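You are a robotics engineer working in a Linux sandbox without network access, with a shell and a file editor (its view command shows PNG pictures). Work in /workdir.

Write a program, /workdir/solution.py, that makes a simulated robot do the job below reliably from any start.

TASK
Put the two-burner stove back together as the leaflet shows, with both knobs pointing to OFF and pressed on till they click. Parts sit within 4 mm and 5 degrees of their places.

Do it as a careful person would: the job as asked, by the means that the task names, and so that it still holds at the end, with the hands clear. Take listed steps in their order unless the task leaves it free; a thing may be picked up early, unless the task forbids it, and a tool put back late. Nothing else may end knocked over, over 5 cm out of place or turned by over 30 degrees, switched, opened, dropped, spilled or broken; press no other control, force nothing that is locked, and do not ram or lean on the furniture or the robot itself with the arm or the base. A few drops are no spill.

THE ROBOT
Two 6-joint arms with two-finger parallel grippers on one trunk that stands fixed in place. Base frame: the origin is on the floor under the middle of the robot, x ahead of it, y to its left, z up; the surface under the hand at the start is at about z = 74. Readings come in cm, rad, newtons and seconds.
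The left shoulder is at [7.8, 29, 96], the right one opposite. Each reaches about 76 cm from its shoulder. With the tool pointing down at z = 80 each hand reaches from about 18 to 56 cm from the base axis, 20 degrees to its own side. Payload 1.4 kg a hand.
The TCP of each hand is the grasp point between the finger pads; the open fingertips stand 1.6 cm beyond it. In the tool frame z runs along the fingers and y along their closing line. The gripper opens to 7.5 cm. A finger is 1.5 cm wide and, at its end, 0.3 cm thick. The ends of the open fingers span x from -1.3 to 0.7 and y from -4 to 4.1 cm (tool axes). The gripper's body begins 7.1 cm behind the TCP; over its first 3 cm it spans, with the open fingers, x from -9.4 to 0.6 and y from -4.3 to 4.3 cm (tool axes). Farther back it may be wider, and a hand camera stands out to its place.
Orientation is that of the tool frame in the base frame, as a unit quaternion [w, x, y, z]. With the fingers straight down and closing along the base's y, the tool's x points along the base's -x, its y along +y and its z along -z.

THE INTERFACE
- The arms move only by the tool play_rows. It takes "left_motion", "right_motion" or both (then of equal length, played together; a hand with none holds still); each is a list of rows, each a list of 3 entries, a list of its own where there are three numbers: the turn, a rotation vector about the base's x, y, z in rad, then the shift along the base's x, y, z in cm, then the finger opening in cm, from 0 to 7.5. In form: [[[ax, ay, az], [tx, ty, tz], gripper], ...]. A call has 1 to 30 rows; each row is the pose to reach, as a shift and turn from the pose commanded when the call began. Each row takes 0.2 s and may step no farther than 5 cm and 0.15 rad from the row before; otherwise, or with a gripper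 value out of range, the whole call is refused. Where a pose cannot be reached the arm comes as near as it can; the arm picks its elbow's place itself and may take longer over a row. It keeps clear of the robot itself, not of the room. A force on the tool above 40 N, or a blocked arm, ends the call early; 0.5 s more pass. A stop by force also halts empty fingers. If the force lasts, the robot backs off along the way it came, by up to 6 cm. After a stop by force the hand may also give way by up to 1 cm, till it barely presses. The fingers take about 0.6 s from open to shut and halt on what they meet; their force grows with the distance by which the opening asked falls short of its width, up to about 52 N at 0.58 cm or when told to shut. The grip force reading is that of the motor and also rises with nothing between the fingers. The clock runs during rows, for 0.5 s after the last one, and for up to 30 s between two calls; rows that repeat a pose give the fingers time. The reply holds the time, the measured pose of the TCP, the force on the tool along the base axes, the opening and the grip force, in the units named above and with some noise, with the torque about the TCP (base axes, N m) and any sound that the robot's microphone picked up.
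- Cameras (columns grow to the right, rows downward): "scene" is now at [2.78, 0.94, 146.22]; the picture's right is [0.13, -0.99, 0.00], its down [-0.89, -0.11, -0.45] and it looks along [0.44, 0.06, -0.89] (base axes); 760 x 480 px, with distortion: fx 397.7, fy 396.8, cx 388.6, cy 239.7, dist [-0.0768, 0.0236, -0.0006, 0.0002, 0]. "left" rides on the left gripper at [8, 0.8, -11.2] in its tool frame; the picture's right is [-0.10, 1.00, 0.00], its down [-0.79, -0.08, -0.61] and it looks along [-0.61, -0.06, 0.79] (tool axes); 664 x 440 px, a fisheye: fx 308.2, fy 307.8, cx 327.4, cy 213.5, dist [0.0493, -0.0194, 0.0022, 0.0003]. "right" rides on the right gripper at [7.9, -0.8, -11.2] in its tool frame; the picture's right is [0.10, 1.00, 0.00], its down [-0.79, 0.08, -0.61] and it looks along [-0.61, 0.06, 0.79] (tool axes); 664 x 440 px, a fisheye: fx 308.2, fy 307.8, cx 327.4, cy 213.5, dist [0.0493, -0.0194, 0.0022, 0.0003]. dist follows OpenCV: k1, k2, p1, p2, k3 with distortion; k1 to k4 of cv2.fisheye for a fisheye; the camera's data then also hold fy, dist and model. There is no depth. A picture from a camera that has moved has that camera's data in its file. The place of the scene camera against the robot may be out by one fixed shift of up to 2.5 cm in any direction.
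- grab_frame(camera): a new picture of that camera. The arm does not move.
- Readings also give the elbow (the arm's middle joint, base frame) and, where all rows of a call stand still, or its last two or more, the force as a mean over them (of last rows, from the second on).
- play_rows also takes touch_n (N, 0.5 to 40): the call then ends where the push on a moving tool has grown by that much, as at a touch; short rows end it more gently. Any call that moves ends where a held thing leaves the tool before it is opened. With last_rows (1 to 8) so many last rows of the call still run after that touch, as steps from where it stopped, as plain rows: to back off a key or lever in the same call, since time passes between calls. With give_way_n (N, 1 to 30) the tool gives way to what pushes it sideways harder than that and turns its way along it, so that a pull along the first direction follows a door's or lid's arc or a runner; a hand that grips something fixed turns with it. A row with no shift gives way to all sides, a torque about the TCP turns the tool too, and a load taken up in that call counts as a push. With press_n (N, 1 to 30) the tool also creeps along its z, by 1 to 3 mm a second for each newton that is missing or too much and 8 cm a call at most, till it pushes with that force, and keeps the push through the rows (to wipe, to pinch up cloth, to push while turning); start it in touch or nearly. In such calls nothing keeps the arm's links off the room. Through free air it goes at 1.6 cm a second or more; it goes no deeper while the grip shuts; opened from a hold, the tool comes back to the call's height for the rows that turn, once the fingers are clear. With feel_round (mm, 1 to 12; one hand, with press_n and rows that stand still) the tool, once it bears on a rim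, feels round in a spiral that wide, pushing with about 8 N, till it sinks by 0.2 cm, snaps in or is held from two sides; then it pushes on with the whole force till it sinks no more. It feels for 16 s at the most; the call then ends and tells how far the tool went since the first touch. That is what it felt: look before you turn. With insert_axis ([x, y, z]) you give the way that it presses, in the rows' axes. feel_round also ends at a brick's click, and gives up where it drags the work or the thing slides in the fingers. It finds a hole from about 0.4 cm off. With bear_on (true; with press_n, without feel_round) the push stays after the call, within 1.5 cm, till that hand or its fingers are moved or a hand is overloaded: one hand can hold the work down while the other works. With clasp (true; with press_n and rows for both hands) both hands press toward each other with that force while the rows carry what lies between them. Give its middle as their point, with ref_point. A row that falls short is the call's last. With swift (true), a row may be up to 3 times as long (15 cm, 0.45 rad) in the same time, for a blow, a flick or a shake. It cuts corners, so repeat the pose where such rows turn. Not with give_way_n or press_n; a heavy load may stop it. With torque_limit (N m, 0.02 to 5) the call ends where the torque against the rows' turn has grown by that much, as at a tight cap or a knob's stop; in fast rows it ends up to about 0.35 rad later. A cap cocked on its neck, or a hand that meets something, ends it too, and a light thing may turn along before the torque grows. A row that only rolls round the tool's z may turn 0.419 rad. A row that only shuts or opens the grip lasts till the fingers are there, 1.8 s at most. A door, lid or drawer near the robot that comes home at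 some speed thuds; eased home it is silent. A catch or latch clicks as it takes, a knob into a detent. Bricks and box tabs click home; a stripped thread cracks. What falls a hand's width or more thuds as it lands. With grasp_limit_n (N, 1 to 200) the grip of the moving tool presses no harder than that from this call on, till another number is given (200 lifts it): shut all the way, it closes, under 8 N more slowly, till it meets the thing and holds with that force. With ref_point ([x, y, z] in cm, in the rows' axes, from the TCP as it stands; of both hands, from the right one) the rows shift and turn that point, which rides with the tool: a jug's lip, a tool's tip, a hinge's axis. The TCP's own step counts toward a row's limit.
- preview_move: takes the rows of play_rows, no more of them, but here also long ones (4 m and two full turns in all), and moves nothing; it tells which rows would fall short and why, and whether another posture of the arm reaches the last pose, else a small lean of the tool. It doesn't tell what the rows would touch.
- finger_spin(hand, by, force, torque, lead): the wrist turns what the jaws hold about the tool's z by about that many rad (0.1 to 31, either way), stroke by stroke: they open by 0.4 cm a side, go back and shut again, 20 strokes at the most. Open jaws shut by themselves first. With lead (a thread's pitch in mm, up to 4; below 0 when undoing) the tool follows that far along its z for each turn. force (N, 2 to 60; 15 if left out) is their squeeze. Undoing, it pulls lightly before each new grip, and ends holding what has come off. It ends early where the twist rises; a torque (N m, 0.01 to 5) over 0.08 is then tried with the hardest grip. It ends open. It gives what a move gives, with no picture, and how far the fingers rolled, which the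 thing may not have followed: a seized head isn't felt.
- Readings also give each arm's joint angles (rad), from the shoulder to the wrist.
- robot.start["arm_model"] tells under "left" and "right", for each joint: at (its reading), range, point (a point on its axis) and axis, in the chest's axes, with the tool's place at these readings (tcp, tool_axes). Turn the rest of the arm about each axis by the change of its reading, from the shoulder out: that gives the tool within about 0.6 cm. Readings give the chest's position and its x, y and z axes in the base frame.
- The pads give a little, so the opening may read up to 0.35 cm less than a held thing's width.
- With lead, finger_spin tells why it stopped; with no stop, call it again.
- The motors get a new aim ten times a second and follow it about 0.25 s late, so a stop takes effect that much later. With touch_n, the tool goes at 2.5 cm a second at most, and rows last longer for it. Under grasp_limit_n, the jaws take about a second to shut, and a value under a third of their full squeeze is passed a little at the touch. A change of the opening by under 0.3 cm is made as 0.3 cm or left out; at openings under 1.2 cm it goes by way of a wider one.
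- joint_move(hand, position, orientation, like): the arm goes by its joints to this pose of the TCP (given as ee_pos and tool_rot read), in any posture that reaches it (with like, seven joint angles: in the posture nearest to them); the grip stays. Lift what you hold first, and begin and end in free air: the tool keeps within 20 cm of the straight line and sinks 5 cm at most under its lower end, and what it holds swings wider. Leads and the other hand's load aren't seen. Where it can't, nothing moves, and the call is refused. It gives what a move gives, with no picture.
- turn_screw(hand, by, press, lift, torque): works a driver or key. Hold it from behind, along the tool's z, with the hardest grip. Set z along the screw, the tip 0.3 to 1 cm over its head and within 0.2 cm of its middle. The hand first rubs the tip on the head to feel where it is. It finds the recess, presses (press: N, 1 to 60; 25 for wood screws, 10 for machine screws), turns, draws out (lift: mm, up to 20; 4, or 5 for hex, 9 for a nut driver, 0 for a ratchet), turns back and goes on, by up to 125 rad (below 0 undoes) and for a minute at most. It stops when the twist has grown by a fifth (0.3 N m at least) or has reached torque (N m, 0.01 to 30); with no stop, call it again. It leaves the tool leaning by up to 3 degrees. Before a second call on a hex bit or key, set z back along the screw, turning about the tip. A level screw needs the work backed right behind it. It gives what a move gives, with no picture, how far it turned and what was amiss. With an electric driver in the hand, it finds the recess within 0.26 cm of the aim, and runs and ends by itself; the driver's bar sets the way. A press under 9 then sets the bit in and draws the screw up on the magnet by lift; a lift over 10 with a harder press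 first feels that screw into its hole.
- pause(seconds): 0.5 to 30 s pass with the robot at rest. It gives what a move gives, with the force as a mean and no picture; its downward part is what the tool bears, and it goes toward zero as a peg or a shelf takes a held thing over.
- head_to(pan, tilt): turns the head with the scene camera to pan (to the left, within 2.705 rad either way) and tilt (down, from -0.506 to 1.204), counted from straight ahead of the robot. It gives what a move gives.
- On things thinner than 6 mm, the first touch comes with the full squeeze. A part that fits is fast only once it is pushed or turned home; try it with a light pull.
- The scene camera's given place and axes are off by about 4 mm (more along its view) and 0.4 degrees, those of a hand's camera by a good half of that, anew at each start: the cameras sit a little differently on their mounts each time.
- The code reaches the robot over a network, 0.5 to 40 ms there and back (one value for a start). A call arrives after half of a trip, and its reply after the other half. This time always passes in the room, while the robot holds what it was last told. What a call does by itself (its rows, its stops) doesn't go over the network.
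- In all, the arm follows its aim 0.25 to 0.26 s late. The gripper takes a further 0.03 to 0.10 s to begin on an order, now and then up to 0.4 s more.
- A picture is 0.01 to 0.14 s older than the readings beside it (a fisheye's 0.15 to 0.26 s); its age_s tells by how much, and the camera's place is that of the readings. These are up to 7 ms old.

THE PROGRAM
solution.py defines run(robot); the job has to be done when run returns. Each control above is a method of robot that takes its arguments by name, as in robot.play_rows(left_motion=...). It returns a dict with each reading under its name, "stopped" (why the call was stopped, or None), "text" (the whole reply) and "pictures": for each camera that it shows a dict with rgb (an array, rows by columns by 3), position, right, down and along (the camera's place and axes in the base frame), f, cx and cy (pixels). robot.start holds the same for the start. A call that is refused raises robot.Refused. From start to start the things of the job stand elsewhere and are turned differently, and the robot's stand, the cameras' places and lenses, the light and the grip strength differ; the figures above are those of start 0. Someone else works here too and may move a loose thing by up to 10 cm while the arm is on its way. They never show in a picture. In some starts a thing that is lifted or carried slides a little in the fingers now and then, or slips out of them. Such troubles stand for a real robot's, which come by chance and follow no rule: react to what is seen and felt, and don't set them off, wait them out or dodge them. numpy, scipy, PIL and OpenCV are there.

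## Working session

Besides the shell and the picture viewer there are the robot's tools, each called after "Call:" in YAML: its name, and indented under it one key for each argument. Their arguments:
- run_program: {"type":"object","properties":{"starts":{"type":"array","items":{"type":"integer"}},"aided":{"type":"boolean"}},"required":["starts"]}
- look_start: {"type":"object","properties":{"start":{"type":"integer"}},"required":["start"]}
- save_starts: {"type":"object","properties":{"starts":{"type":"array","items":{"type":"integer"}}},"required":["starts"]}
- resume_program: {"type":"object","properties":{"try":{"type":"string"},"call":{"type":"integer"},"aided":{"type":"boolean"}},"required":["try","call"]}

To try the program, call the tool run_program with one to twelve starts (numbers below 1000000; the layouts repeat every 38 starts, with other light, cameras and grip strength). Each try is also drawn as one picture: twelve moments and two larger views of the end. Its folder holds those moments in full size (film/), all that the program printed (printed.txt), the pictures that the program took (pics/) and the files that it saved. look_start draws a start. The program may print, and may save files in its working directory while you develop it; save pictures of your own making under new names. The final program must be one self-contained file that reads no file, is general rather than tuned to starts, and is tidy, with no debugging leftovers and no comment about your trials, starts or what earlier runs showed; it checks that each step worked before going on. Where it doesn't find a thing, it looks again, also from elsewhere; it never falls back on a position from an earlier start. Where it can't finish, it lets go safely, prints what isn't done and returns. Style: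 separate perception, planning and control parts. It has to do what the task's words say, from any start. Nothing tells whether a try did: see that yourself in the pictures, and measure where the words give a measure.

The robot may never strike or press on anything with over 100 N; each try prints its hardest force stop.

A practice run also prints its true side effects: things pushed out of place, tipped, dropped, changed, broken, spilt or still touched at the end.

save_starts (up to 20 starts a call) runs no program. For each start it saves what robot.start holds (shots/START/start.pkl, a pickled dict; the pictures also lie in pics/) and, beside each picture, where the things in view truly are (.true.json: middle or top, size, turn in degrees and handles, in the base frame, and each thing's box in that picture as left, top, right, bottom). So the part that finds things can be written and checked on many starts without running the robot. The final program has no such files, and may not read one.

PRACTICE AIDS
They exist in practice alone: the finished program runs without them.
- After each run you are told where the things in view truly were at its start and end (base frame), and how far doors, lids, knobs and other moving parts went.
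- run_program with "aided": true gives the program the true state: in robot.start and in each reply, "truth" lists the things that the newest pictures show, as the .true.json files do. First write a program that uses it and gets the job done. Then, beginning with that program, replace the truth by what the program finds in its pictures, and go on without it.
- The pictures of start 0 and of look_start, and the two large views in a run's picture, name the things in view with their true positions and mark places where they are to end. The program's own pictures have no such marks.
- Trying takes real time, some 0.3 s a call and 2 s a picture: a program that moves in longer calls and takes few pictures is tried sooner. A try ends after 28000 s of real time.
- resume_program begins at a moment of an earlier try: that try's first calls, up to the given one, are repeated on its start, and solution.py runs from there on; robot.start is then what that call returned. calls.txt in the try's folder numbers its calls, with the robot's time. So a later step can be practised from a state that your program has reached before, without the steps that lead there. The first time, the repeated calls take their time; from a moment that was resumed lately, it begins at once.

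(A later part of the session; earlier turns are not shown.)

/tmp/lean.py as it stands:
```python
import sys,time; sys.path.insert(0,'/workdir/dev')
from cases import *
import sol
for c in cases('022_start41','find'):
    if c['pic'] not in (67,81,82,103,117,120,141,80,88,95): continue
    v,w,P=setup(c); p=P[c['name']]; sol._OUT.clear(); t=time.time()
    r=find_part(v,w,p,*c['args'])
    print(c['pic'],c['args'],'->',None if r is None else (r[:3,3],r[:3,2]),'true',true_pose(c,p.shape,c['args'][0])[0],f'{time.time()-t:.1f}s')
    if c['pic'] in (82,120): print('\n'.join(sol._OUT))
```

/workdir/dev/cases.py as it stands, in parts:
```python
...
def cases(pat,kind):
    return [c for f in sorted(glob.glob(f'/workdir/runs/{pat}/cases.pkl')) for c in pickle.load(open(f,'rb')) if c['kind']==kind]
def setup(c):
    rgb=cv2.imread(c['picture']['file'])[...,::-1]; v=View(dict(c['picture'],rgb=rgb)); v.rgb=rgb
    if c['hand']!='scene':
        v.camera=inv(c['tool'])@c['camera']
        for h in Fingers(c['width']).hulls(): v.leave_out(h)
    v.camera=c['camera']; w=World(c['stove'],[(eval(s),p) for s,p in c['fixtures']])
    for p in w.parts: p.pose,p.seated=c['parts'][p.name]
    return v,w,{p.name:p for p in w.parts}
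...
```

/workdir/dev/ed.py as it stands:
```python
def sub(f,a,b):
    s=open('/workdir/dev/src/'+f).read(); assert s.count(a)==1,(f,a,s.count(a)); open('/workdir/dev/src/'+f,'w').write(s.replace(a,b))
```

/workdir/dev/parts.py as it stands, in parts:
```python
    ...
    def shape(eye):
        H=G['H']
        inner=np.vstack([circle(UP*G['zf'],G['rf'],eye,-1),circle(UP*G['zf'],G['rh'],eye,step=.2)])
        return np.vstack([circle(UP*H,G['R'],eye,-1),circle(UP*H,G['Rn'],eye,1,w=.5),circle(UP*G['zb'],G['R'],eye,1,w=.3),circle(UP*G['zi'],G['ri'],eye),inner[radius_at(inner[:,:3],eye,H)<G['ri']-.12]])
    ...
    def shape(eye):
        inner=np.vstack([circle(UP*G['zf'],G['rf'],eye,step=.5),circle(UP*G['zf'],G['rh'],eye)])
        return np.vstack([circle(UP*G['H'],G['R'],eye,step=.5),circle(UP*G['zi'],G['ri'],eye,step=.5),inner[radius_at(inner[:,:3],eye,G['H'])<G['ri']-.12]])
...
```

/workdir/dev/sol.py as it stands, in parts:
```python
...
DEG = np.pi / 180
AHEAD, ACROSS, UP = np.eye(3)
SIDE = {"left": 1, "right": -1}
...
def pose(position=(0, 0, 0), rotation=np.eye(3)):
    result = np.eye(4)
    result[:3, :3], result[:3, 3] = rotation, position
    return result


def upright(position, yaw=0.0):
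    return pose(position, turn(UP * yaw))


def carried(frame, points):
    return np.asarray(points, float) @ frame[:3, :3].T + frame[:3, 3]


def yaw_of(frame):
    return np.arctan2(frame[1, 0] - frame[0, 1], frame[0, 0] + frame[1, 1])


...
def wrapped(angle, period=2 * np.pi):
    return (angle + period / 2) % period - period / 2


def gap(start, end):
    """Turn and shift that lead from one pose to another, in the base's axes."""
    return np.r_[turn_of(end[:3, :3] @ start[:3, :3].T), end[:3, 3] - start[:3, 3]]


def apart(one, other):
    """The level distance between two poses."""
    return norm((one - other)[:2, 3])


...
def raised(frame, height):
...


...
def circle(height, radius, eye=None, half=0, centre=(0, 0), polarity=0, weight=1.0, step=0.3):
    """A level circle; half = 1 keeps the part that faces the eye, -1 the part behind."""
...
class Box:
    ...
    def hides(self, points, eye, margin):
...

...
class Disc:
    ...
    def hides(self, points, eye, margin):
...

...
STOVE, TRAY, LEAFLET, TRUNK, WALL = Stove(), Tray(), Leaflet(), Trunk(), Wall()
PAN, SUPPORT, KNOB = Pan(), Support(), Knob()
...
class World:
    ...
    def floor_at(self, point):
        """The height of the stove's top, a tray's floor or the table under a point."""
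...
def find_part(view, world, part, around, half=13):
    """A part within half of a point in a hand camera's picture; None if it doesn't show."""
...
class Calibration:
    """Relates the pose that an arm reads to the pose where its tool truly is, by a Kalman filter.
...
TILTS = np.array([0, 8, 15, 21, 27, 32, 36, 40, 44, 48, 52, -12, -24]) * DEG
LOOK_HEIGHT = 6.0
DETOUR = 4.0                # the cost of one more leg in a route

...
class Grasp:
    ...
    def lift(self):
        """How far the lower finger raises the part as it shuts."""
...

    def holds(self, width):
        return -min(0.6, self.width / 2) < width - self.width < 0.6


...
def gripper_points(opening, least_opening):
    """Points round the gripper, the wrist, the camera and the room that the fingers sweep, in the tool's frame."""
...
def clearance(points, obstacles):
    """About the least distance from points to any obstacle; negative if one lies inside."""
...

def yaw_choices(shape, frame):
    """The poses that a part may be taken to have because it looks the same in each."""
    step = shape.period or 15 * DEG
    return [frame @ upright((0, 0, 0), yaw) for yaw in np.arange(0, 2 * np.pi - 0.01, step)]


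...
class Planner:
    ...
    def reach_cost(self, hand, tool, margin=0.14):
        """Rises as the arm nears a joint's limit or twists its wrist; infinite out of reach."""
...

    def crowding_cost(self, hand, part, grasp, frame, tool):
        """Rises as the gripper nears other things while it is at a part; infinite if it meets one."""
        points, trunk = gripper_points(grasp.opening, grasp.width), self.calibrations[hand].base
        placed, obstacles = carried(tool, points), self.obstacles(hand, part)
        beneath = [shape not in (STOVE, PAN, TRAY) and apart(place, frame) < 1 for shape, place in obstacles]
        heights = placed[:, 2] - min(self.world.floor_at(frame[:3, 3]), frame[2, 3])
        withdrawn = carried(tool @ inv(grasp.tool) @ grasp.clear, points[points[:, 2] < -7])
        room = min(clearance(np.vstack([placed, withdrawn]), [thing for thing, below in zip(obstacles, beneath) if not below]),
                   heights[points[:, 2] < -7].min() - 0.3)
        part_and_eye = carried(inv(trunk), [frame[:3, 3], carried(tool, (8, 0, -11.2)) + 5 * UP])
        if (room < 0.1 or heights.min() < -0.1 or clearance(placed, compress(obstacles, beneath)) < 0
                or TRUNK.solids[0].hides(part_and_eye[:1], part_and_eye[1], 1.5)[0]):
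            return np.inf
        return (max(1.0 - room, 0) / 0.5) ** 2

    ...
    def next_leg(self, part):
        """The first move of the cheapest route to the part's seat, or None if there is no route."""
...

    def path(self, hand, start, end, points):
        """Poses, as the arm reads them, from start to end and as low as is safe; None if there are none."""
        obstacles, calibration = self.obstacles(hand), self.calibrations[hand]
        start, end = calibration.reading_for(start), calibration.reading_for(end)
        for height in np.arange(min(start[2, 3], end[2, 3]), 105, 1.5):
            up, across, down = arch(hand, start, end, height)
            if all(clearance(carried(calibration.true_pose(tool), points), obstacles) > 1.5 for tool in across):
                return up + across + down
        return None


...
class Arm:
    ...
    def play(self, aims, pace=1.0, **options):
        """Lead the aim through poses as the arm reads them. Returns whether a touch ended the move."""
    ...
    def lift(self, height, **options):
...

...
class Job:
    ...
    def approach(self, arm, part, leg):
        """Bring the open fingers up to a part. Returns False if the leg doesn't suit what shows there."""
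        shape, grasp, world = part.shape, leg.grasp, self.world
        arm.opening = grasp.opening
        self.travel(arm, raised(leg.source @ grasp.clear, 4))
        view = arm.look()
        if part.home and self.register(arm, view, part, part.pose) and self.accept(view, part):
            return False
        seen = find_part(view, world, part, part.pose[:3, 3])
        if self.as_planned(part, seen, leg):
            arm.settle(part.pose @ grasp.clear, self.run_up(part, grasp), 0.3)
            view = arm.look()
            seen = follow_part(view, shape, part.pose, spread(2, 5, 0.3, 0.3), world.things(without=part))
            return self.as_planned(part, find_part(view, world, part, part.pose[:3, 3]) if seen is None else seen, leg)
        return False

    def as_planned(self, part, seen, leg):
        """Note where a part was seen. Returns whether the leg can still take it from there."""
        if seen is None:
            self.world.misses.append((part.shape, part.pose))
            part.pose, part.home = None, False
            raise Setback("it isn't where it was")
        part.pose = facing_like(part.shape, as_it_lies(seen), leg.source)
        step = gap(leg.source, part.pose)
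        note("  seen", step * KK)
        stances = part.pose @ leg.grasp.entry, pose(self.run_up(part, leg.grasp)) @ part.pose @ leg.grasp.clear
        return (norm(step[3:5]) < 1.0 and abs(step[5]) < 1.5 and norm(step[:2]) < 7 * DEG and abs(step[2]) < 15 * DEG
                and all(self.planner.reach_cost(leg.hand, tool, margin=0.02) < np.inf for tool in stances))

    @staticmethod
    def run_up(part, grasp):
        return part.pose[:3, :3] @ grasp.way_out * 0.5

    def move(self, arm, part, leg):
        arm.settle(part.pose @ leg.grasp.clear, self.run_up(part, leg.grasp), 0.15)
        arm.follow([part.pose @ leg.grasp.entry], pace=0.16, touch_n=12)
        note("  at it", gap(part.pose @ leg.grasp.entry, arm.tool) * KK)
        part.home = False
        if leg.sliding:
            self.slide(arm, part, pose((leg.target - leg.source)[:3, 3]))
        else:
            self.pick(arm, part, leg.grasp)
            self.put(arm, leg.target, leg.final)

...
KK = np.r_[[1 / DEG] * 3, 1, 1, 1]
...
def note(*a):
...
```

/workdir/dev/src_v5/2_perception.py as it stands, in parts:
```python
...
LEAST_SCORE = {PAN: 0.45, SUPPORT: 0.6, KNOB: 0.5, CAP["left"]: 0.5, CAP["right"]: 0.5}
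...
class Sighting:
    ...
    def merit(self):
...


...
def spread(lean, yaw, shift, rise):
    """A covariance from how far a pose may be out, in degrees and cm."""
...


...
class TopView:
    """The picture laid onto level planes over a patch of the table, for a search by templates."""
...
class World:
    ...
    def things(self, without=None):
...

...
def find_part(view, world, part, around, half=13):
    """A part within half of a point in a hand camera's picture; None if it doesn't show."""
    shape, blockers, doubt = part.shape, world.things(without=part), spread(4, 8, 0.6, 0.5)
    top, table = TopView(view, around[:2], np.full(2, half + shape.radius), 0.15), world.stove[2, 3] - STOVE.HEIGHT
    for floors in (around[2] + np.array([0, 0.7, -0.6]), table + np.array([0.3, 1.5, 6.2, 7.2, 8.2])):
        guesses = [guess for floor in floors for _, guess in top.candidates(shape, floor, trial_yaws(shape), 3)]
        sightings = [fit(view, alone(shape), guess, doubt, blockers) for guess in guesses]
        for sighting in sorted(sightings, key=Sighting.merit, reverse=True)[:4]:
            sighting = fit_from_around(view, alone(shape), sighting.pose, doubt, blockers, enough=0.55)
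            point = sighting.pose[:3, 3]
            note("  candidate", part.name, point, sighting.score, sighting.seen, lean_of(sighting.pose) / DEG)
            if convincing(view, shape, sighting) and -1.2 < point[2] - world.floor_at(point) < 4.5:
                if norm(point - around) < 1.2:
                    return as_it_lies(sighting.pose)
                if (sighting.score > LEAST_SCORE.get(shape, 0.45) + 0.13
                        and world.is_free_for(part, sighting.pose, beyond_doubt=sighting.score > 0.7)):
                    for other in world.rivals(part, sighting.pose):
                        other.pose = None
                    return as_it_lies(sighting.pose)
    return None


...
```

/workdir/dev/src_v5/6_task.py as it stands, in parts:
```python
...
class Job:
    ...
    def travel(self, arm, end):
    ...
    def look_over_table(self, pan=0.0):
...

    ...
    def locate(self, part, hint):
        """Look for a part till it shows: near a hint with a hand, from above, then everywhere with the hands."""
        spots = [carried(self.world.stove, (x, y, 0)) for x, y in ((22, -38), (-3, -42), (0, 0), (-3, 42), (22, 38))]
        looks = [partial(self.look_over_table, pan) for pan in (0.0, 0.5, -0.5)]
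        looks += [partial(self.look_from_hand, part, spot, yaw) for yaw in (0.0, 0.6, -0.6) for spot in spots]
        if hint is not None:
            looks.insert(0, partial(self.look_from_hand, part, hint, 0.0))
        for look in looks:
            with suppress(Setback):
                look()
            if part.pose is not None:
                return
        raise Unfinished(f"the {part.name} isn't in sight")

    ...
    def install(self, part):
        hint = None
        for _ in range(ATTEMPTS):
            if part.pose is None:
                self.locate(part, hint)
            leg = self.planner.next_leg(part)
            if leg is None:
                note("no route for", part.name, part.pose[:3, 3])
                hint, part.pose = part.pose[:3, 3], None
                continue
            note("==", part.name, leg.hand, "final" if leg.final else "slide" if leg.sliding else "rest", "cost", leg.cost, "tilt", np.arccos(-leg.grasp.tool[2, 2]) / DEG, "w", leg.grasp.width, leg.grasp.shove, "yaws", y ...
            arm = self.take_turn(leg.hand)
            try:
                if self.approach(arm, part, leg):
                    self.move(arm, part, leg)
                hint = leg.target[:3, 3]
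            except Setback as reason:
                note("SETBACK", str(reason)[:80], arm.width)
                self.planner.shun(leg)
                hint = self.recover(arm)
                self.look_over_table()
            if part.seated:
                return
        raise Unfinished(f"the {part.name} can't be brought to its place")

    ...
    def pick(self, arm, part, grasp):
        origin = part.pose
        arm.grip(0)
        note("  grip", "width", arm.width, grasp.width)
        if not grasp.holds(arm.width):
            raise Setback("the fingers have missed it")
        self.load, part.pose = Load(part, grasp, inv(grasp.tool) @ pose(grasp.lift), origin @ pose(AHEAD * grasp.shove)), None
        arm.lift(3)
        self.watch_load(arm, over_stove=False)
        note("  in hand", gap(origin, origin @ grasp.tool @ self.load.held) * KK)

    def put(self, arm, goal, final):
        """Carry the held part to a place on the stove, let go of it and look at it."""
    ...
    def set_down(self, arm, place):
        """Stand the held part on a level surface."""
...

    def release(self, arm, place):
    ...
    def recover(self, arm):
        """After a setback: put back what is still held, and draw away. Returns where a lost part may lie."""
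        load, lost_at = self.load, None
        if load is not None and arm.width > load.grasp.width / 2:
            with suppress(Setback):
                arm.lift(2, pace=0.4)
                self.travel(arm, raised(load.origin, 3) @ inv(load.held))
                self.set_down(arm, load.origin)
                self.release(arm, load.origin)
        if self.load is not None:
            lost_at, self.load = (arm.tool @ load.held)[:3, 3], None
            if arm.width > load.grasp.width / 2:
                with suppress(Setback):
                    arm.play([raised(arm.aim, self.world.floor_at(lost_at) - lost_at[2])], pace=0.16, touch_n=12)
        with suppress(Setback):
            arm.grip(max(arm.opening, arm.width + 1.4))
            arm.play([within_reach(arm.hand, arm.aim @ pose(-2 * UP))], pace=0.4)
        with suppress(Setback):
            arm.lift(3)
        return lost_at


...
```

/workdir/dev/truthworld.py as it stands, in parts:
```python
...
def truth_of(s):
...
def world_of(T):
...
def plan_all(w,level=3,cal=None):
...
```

```bash
cd /workdir/dev; python - <<'E'
from ed import sub
sub('2_perception.py','''    shape, blockers, doubt = part.shape, world.things(without=part), spread(4, 8, 0.6, 0.5)
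    top, table = TopView(view, around[:2], np.full(2, half + shape.radius), 0.15), world.stove[2, 3] - STOVE.HEIGHT
    for floors in (around[2] + np.array([0, 0.7, -0.6]), table + np.array([0.3, 1.5, 6.2, 7.2, 8.2])):
''','''    shape, blockers = part.shape, world.things(without=part)
    top, table = TopView(view, around[:2], np.full(2, half + shape.radius), 0.15), world.stove[2, 3] - STOVE.HEIGHT
    near, everywhere = around[2] + np.array([0, 0.7, -0.6]), table + np.array([0.3, 1.5, 6.2, 7.2, 8.2])
    for floors, lean in ((near, 4), (near, 15), (everywhere, 4)):
        doubt = spread(lean, 8, 0.6, 0.5)
''')
sub('2_perception.py','''(sighting.score > LEAST_SCORE.get(shape, 0.45) + 0.13''','''(sighting.merit() > LEAST_SCORE.get(shape, 0.45) + 0.13''')
E
./build.sh; python /tmp/lean.py
```

```text
67 (array([32.76, 18.78, 74.4 ]),) -> (array([32.62, 19.17, 74.84]), array([0., 0., 1.])) true [32.74 18.64 74.7 ] 0.4s
80 (array([40.94, -7.19, 80.6 ]), 20) -> None true [32.74 18.64 74.7 ] 5.9s
81 (array([36.41, 34.67, 74.8 ]), 20) -> (array([33.15, 18.78, 73.85]), array([ 0.01, -0.16,  0.99])) true [32.74 18.64 74.7 ] 0.4s
82 (array([33.15, 18.78, 73.85]),) -> (array([32.5 , 18.66, 74.67]), array([-0.  , -0.29,  0.96])) true [32.74 18.64 74.7 ] 2.2s
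[0,-1]   candidate small burner cap [32.52 18.86 74.72] 0.47 1.00 10.83
[0,-1]   candidate small burner cap [32.44 18.33 74.28] 0.45 0.82 12.41
[0,-1]   candidate small burner cap [32.38 17.82 73.83] 0.23 0.74 1.67
[0,-1]   candidate small burner cap [25.05 21.39 73.18] 0.21 1.00 1.11
[0,-1]   candidate small burner cap [32.5  18.66 74.67] 0.63 0.93 16.57
88 (array([ 39.49, -49.27,  74.8 ]), 20) -> None true [32.74 18.64 74.7 ] 4.3s
95 (array([ 39.49, -49.27,  74.8 ]), 20) -> None true [32.74 18.64 74.7 ] 3.7s
103 (array([33.11, 18.82, 73.85]),) -> (array([32.46, 18.64, 74.61]), array([-0.  , -0.28,  0.96])) true [32.74 18.64 74.7 ] 2.3s
117 (array([33.1 , 18.85, 73.88]),) -> (array([32.47, 18.67, 74.61]), array([-0.  , -0.26,  0.96])) true [32.74 18.64 74.7 ] 0.4s
120 (array([32.36, 18.51, 74.54]),) -> (array([32.64, 19.24, 73.94]), array([ 0.08, -0.18,  0.98])) true [32.74 18.64 74.7 ] 1.6s
[0,-1]   candidate small burner cap [32.67 19.46 73.7 ] 0.60 0.51 3.16
[0,-1]   candidate small burner cap [24.79 22.3  74.2 ] 0.33 0.62 1.26
[0,-1]   candidate small burner cap [25.05 21.95 74.71] 0.34 0.61 0.79
[0,-1]   candidate small burner cap [25.37 21.52 75.33] 0.36 0.58 1.60
[0,-1]   candidate small burner cap [32.64 19.24 73.94] 0.63 0.48 11.41
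141 (array([33.15, 18.86, 73.79]),) -> (array([32.47, 18.61, 74.61]), array([-0.  , -0.28,  0.96])) true [32.74 18.64 74.7 ] 2.3s
```

```bash
cd /workdir/dev; python - <<'E'
from ed import sub
sub('4_plan.py','''    def crowding_cost(self, hand, part, grasp, frame, tool):
        """Rises as the gripper nears other things while it is at a part; infinite if it meets one."""
        points, trunk = gripper_points(grasp.opening, grasp.width), self.calibrations[hand].base
        placed, obstacles = carried(tool, points), self.obstacles(hand, part)
''','''    def crowding_cost(self, hand, part, grasp, frame, tool, slack=0.0):
        """Rises as the gripper nears other things while it is at a part; infinite if it meets one or can't see."""
        points, obstacles = gripper_points(grasp.opening, grasp.width), self.obstacles(hand, part)
        placed, eye = carried(tool, points), carried(tool, HAND_CAMERA)
''')
sub('4_plan.py','''        part_and_eye = carried(inv(trunk), [frame[:3, 3], carried(tool, (8, 0, -11.2)) + 5 * UP])
        if (room < 0.1 or heights.min() < -0.1 or clearance(placed, compress(obstacles, beneath)) < 0
                or TRUNK.solids[0].hides(part_and_eye[:1], part_and_eye[1], 1.5)[0]):
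            return np.inf
''','''        if (min(room - 0.1, heights.min() + 0.1, clearance(placed, compress(obstacles, beneath))) < -slack
                or blocks_view(TRUNK, self.calibrations[hand].base, frame[:3, 3], eye + 5 * UP, 1.5 - slack)
                or blocks_view(STOVE, self.world.stove, frame[:3, 3] + UP, eye + 2 * UP, -slack)):
            return np.inf
''')
sub('4_plan.py','''def yaw_choices(''','''def blocks_view(shape, frame, point, eye, margin):
    point, eye = carried(inv(frame), [point, eye])
    return shape.solids[0].hides(point[None], eye, margin)[0]


def yaw_choices(''')
sub('4_plan.py','''LOOK_HEIGHT = 6.0
''','''HAND_CAMERA = (8, 0, -11.2)
LOOK_HEIGHT = 6.0
''')
sub('4_plan.py','''    def path(self, hand, start, end, points):''','''    def still_suits(self, leg, part):
        """Whether a leg can take its part from where a closer look has shown it."""
        step, grasp = gap(leg.source, part.pose), leg.grasp
        entry, run_up = part.pose @ grasp.entry, pose(grasp.run_up(part.pose)) @ part.pose @ grasp.clear
        return (norm(step[3:5]) < 1.0 and abs(step[5]) < 1.5 and norm(step[:2]) < 7 * DEG and abs(step[2]) < 15 * DEG
                and all(self.reach_cost(leg.hand, tool, margin=0.02) < np.inf for tool in (entry, run_up))
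                and self.crowding_cost(leg.hand, part, grasp, part.pose, entry, slack=0.25) < np.inf)

    def path(self, hand, start, end, points):''')
sub('4_plan.py','''    def holds(self, width):''','''    def run_up(self, frame):
        """The shift from which the fingers come up to a part that stands at frame."""
        return frame[:3, :3] @ self.way_out * 0.5

    def holds(self, width):''')
sub('6_task.py','''        step = gap(leg.source, part.pose)
        note("  seen", step * KK)
        stances = part.pose @ leg.grasp.entry, pose(self.run_up(part, leg.grasp)) @ part.pose @ leg.grasp.clear
        return (norm(step[3:5]) < 1.0 and abs(step[5]) < 1.5 and norm(step[:2]) < 7 * DEG and abs(step[2]) < 15 * DEG
                and all(self.planner.reach_cost(leg.hand, tool, margin=0.02) < np.inf for tool in stances))

    @staticmethod
    def run_up(part, grasp):
        return part.pose[:3, :3] @ grasp.way_out * 0.5
''','''        note("  seen", gap(leg.source, part.pose) * KK)
        return self.planner.still_suits(leg, part)
''')
sub('6_task.py','self.run_up(part, grasp), 0.3)','grasp.run_up(part.pose), 0.3)')
sub('6_task.py','self.run_up(part, leg.grasp), 0.15)','leg.grasp.run_up(part.pose), 0.15)')
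E
./build.sh; cat > /tmp/lean2.py <<'E'
import sys,time; sys.path.insert(0,'/workdir/dev')
from cases import *
import sol
for c in cases('022_start41','find'):
    if c['pic'] not in (82,): continue
    v,w,P=setup(c); p=P[c['name']]
    pl=Planner(w,{h:Calibration(h) for h in SIDE})
    for name,T in (('scene',upright((32.76, 18.78, 74.4))),('seen',find_part(v,w,p,*c['args']))):
        p.pose=T; t=time.time(); l=pl.next_leg(p)
        tool=l.source@l.grasp.entry
        print(name,l.hand,l.final,l.sliding,l.cost,'tilt',np.arccos(-l.grasp.tool[2,2])/DEG,'yaw',yaw_of(l.source)/DEG,'z',tool[:3,2],pl.crowding_cost(l.hand,p,l.grasp,T,tool),f'{time.time()-t:.1f}s')
E
python /tmp/lean2.py
```

```text
scene left False False 4.5002660005387725 tilt 20.999999999999982 yaw -90.00000000000001 z [-0.   -0.36 -0.93] 2.3178656097597057 21.0s
seen left True False 8.801882054040409 tilt 36.00000000000001 yaw -89.93192460155478 z [ 0.   -0.33 -0.94] 1.8718493920779742 5.8s
```

```bash
cd /workdir/dev; python - <<'E'
from ed import sub
sub('6_task.py','''        looks = [partial(self.look_over_table, pan) for pan in (0.0, 0.5, -0.5)]
        looks += [partial(self.look_from_hand, part, spot, yaw) for yaw in (0.0, 0.6, -0.6) for spot in spots]
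        if hint is not None:
            looks.insert(0, partial(self.look_from_hand, part, hint, 0.0))
        for look in looks:
''','''        yaws = 0.0, 0.6, -0.6
        looks = [partial(self.look_from_hand, part, hint, yaw) for yaw in yaws if hint is not None]
        looks += [partial(self.look_over_table, pan) for pan in (0.0, 0.5, -0.5)]
        looks += [partial(self.look_from_hand, part, spot, yaw) for yaw, spot in product(yaws, spots)]
        for look in looks:
''')
sub('6_task.py','''                hint = self.recover(arm)
                self.look_over_table()
''','''                hint = (leg.source if self.load is None else arm.tool @ self.load.held)[:3, 3]
                self.recover(arm)
                self.look_over_table()
''')
sub('6_task.py','''        """After a setback: put back what is still held, and draw away. Returns where a lost part may lie."""
        load, lost_at = self.load, None
        if load is not None and arm.width > load.grasp.width / 2:
            with suppress(Setback):
                arm.lift(2, pace=0.4)
                self.travel(arm, raised(load.origin, 3) @ inv(load.held))
                self.set_down(arm, load.origin)
                self.release(arm, load.origin)
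        if self.load is not None:
            lost_at, self.load = (arm.tool @ load.held)[:3, 3], None
            if arm.width > load.grasp.width / 2:
                with suppress(Setback):
                    arm.play([raised(arm.aim, self.world.floor_at(lost_at) - lost_at[2])], pace=0.16, touch_n=12)
''','''        """After a setback: put what is still held back, or else down where it is, and draw away."""
        load = self.load
        if self.is_holding(arm):
            with suppress(Setback):
                arm.lift(2, pace=0.4)
                self.travel(arm, raised(load.origin, 3) @ inv(load.held))
                self.set_down(arm, load.origin)
                self.release(arm, load.origin)
        if self.is_holding(arm):
            point = (arm.tool @ load.held)[:3, 3]
            with suppress(Setback):
                arm.play([raised(arm.aim, self.world.floor_at(point) - point[2])], pace=0.16, touch_n=12)
        self.load = None
''')
sub('6_task.py','''            arm.lift(3)
        return lost_at
''','''            arm.lift(3)

    def is_holding(self, arm):
        return self.load is not None and arm.width > self.load.grasp.width / 2
''')
E
./build.sh; python - <<'E'
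import sys; sys.path.insert(0,'/workdir/dev')
from truthworld import *
for s in range(26):
    T=truth_of(s); w=world_of(T); S=w.stove
    print(s,S[:2,3],round(yaw_of(S)/DEG),'|',*[f"{(inv(S)@f)[:2,3]} {wrapped(yaw_of(f)-yaw_of(S))/DEG:.0f}" for _,f in w.fixtures])
E
```

```text
0 [37.5   7.15] -3 | [  6.9  -41.94] 2 [ 3.03 43.47] 3 [22.15  4.15] 8
1 [41.8  -2.72] 1 | [  4.73 -43.97] 0 [ 6.04 42.52] 1 [21.  0.] 0
2 [48.9   2.05] 3 | [  1.87 -42.71] -3 [ 6.31 42.17] -3 [21.  0.] 0
3 [41.9  -7.83] 2 | [ -0.39 -42.68] -2 [ 2.8  43.06] -2 [21.  0.] 0
4 [43.6 -3. ] 0 | [  4.4 -42.5] 0 [ 3.3 43.9] 2 [21.  0.] 0
5 [44.4   7.92] -1 | [  3.75 -42.96] -3 [ 4.53 43.87] -1 [21.  0.] 0
6 [47.1  -8.32] 1 | [ -1.57 -43.96] -2 [ 2.15 43.08] -3 [17.59 -0.72] -2
7 [40.2  11.58] 1 | [  7.06 -42.21] -1 [ 8.55 42.77] -1 [21.  0.] 0
8 [48.8 11.7] 0 | [  4.4 -42.1] 1 [ 3.3 43.9] 4 [21.  0.] 0
9 [39.  1.] 0 | [  4.  -41.5] 0 [ 4.3 44.4] 2 [20.81 -0.65] 2
10 [37.5 13.3] 0 | [  0.3 -44.1] -1 [-1.2 42.7] 2 [17.  -1.3] 0
11 [44.1   6.02] -1 | [  4.62 -41.44] 1 [ 3.21 45.15] 1 [21.  0.] 0
12 [38.6 -3. ] 0 | [  4.4 -42.5] 0 [ 4.4 42.5] 0 [21.  0.] 0
13 [42.7   1.92] -1 | [  0.45 -43.01] 0 [-0.85 42.78] 1 [16.8   0.38] 1
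14 [43.6  7. ] 0 | [  4.2 -43.2] 1 [ 5.2 44.2] -4 [21.  0.] 0
15 [49.3  -8.45] 3 | [  1.49 -42.19] -3 [ 5.25 42.78] -3 [21.  0.] 0
16 [48.6 -3. ] 0 | [  4.6 -43.7] -1 [ 5.5 43.9] -5 [21.  0.] 0
17 [45.6   2.27] 2 | [  0.48 -43.41] 0 [ 2.66 41.86] -2 [21. -0.] 0
18 [42.2 -2.8] 0 | [  0.1 -42.9] -1 [ 3.2 44.8] -5 [21.  0.] 0
19 [42.5   2.77] 2 | [  4.19 -43.44] -5 [ 7.5 42.9] 2 [21.  0.] 0
20 [38.6 12. ] 0 | [  4.3 -43.7] -2 [ 4.2 44.7] 3 [21.  0.] 0
21 [50.5   7.36] -4 | [  5.06 -42.31] 4 [-0.45 42.21] 4 [21.  0.] 0
22 [45.9  2.1] 0 | [  0.5 -42.4] 2 [ 2.1 42.4] 0 [21.  0.] 0
23 [35.1 -2.9] 0 | [  8.4 -43. ] 0 [ 7.2 42.7] 2 [24.51 -0.25] -2
24 [37.2 -8.7] 0 | [  5.6 -42.6] -1 [ 7.6 45.5] -8 [21.  0.] 0
25 [39.6 -7.5] 0 | [  3.4 -43. ] 0 [ 4.3 41.4] 0 [21.  0.] 0
```

```bash
cd /workdir/dev; cp sol.py sol_syn.py; cat > synth.py <<'E'
from truthworld import *
import sys,time
def make(seed):
    rng=np.random.default_rng(seed); s=seed%26
    w=world_of(truth_of(s))
    small=[p for p in w.parts if p.shape not in (PAN,SUPPORT) and p.pose is not None]
    def ok():
        for a in w.parts:
            for b in w.parts:
                if a is not b and a in small and b.pose is not None:
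                    pts=carried(a.pose,circle(0.3,a.shape.radius)[:,:3])
                    if b.shape is SUPPORT:
                        if np.abs(carried(inv(b.pose),pts))[:,:2].max(1).min()<9.5: return False
                    elif apart(a.pose,b.pose)<a.shape.radius+b.shape.radius+1.2: return False
        return all(any(sh is TRAY and (np.abs(carried(inv(f),a.pose[:3,3])[:2])<TRAY.HALF-1.2-a.shape.radius).all() for sh,f in w.fixtures) for a in small)
    for _ in range(60):
        a,b=rng.choice(len(small),2,replace=False); a,b=small[a],small[b]
        old=a.pose,b.pose
        a.pose,b.pose=[upright(T[:3,3]+np.r_[rng.normal(0,.4,2),0],rng.uniform(-3.14,3.14)) for T in old[::-1]]
        if not ok(): a.pose,b.pose=old
    cal={h:Calibration(h) for h in SIDE}
    for c in cal.values(): c.errors[:6]=rng.normal(0,1,6)*c.PRIOR[:6]
    return w,cal
if __name__=='__main__':
    for seed in range(int(sys.argv[1]),int(sys.argv[2])):
        w,cal=make(seed); print(seed,seed%26,' | '.join(plan_all(w,9,cal)),flush=True)
E
(python synth.py 0 78 > /tmp/synth.txt 2>&1 &); sleep 60; cat /tmp/synth.txt
```

```text
0 0 
1 1 l-cap r S c0.0 t0 d25.4
```

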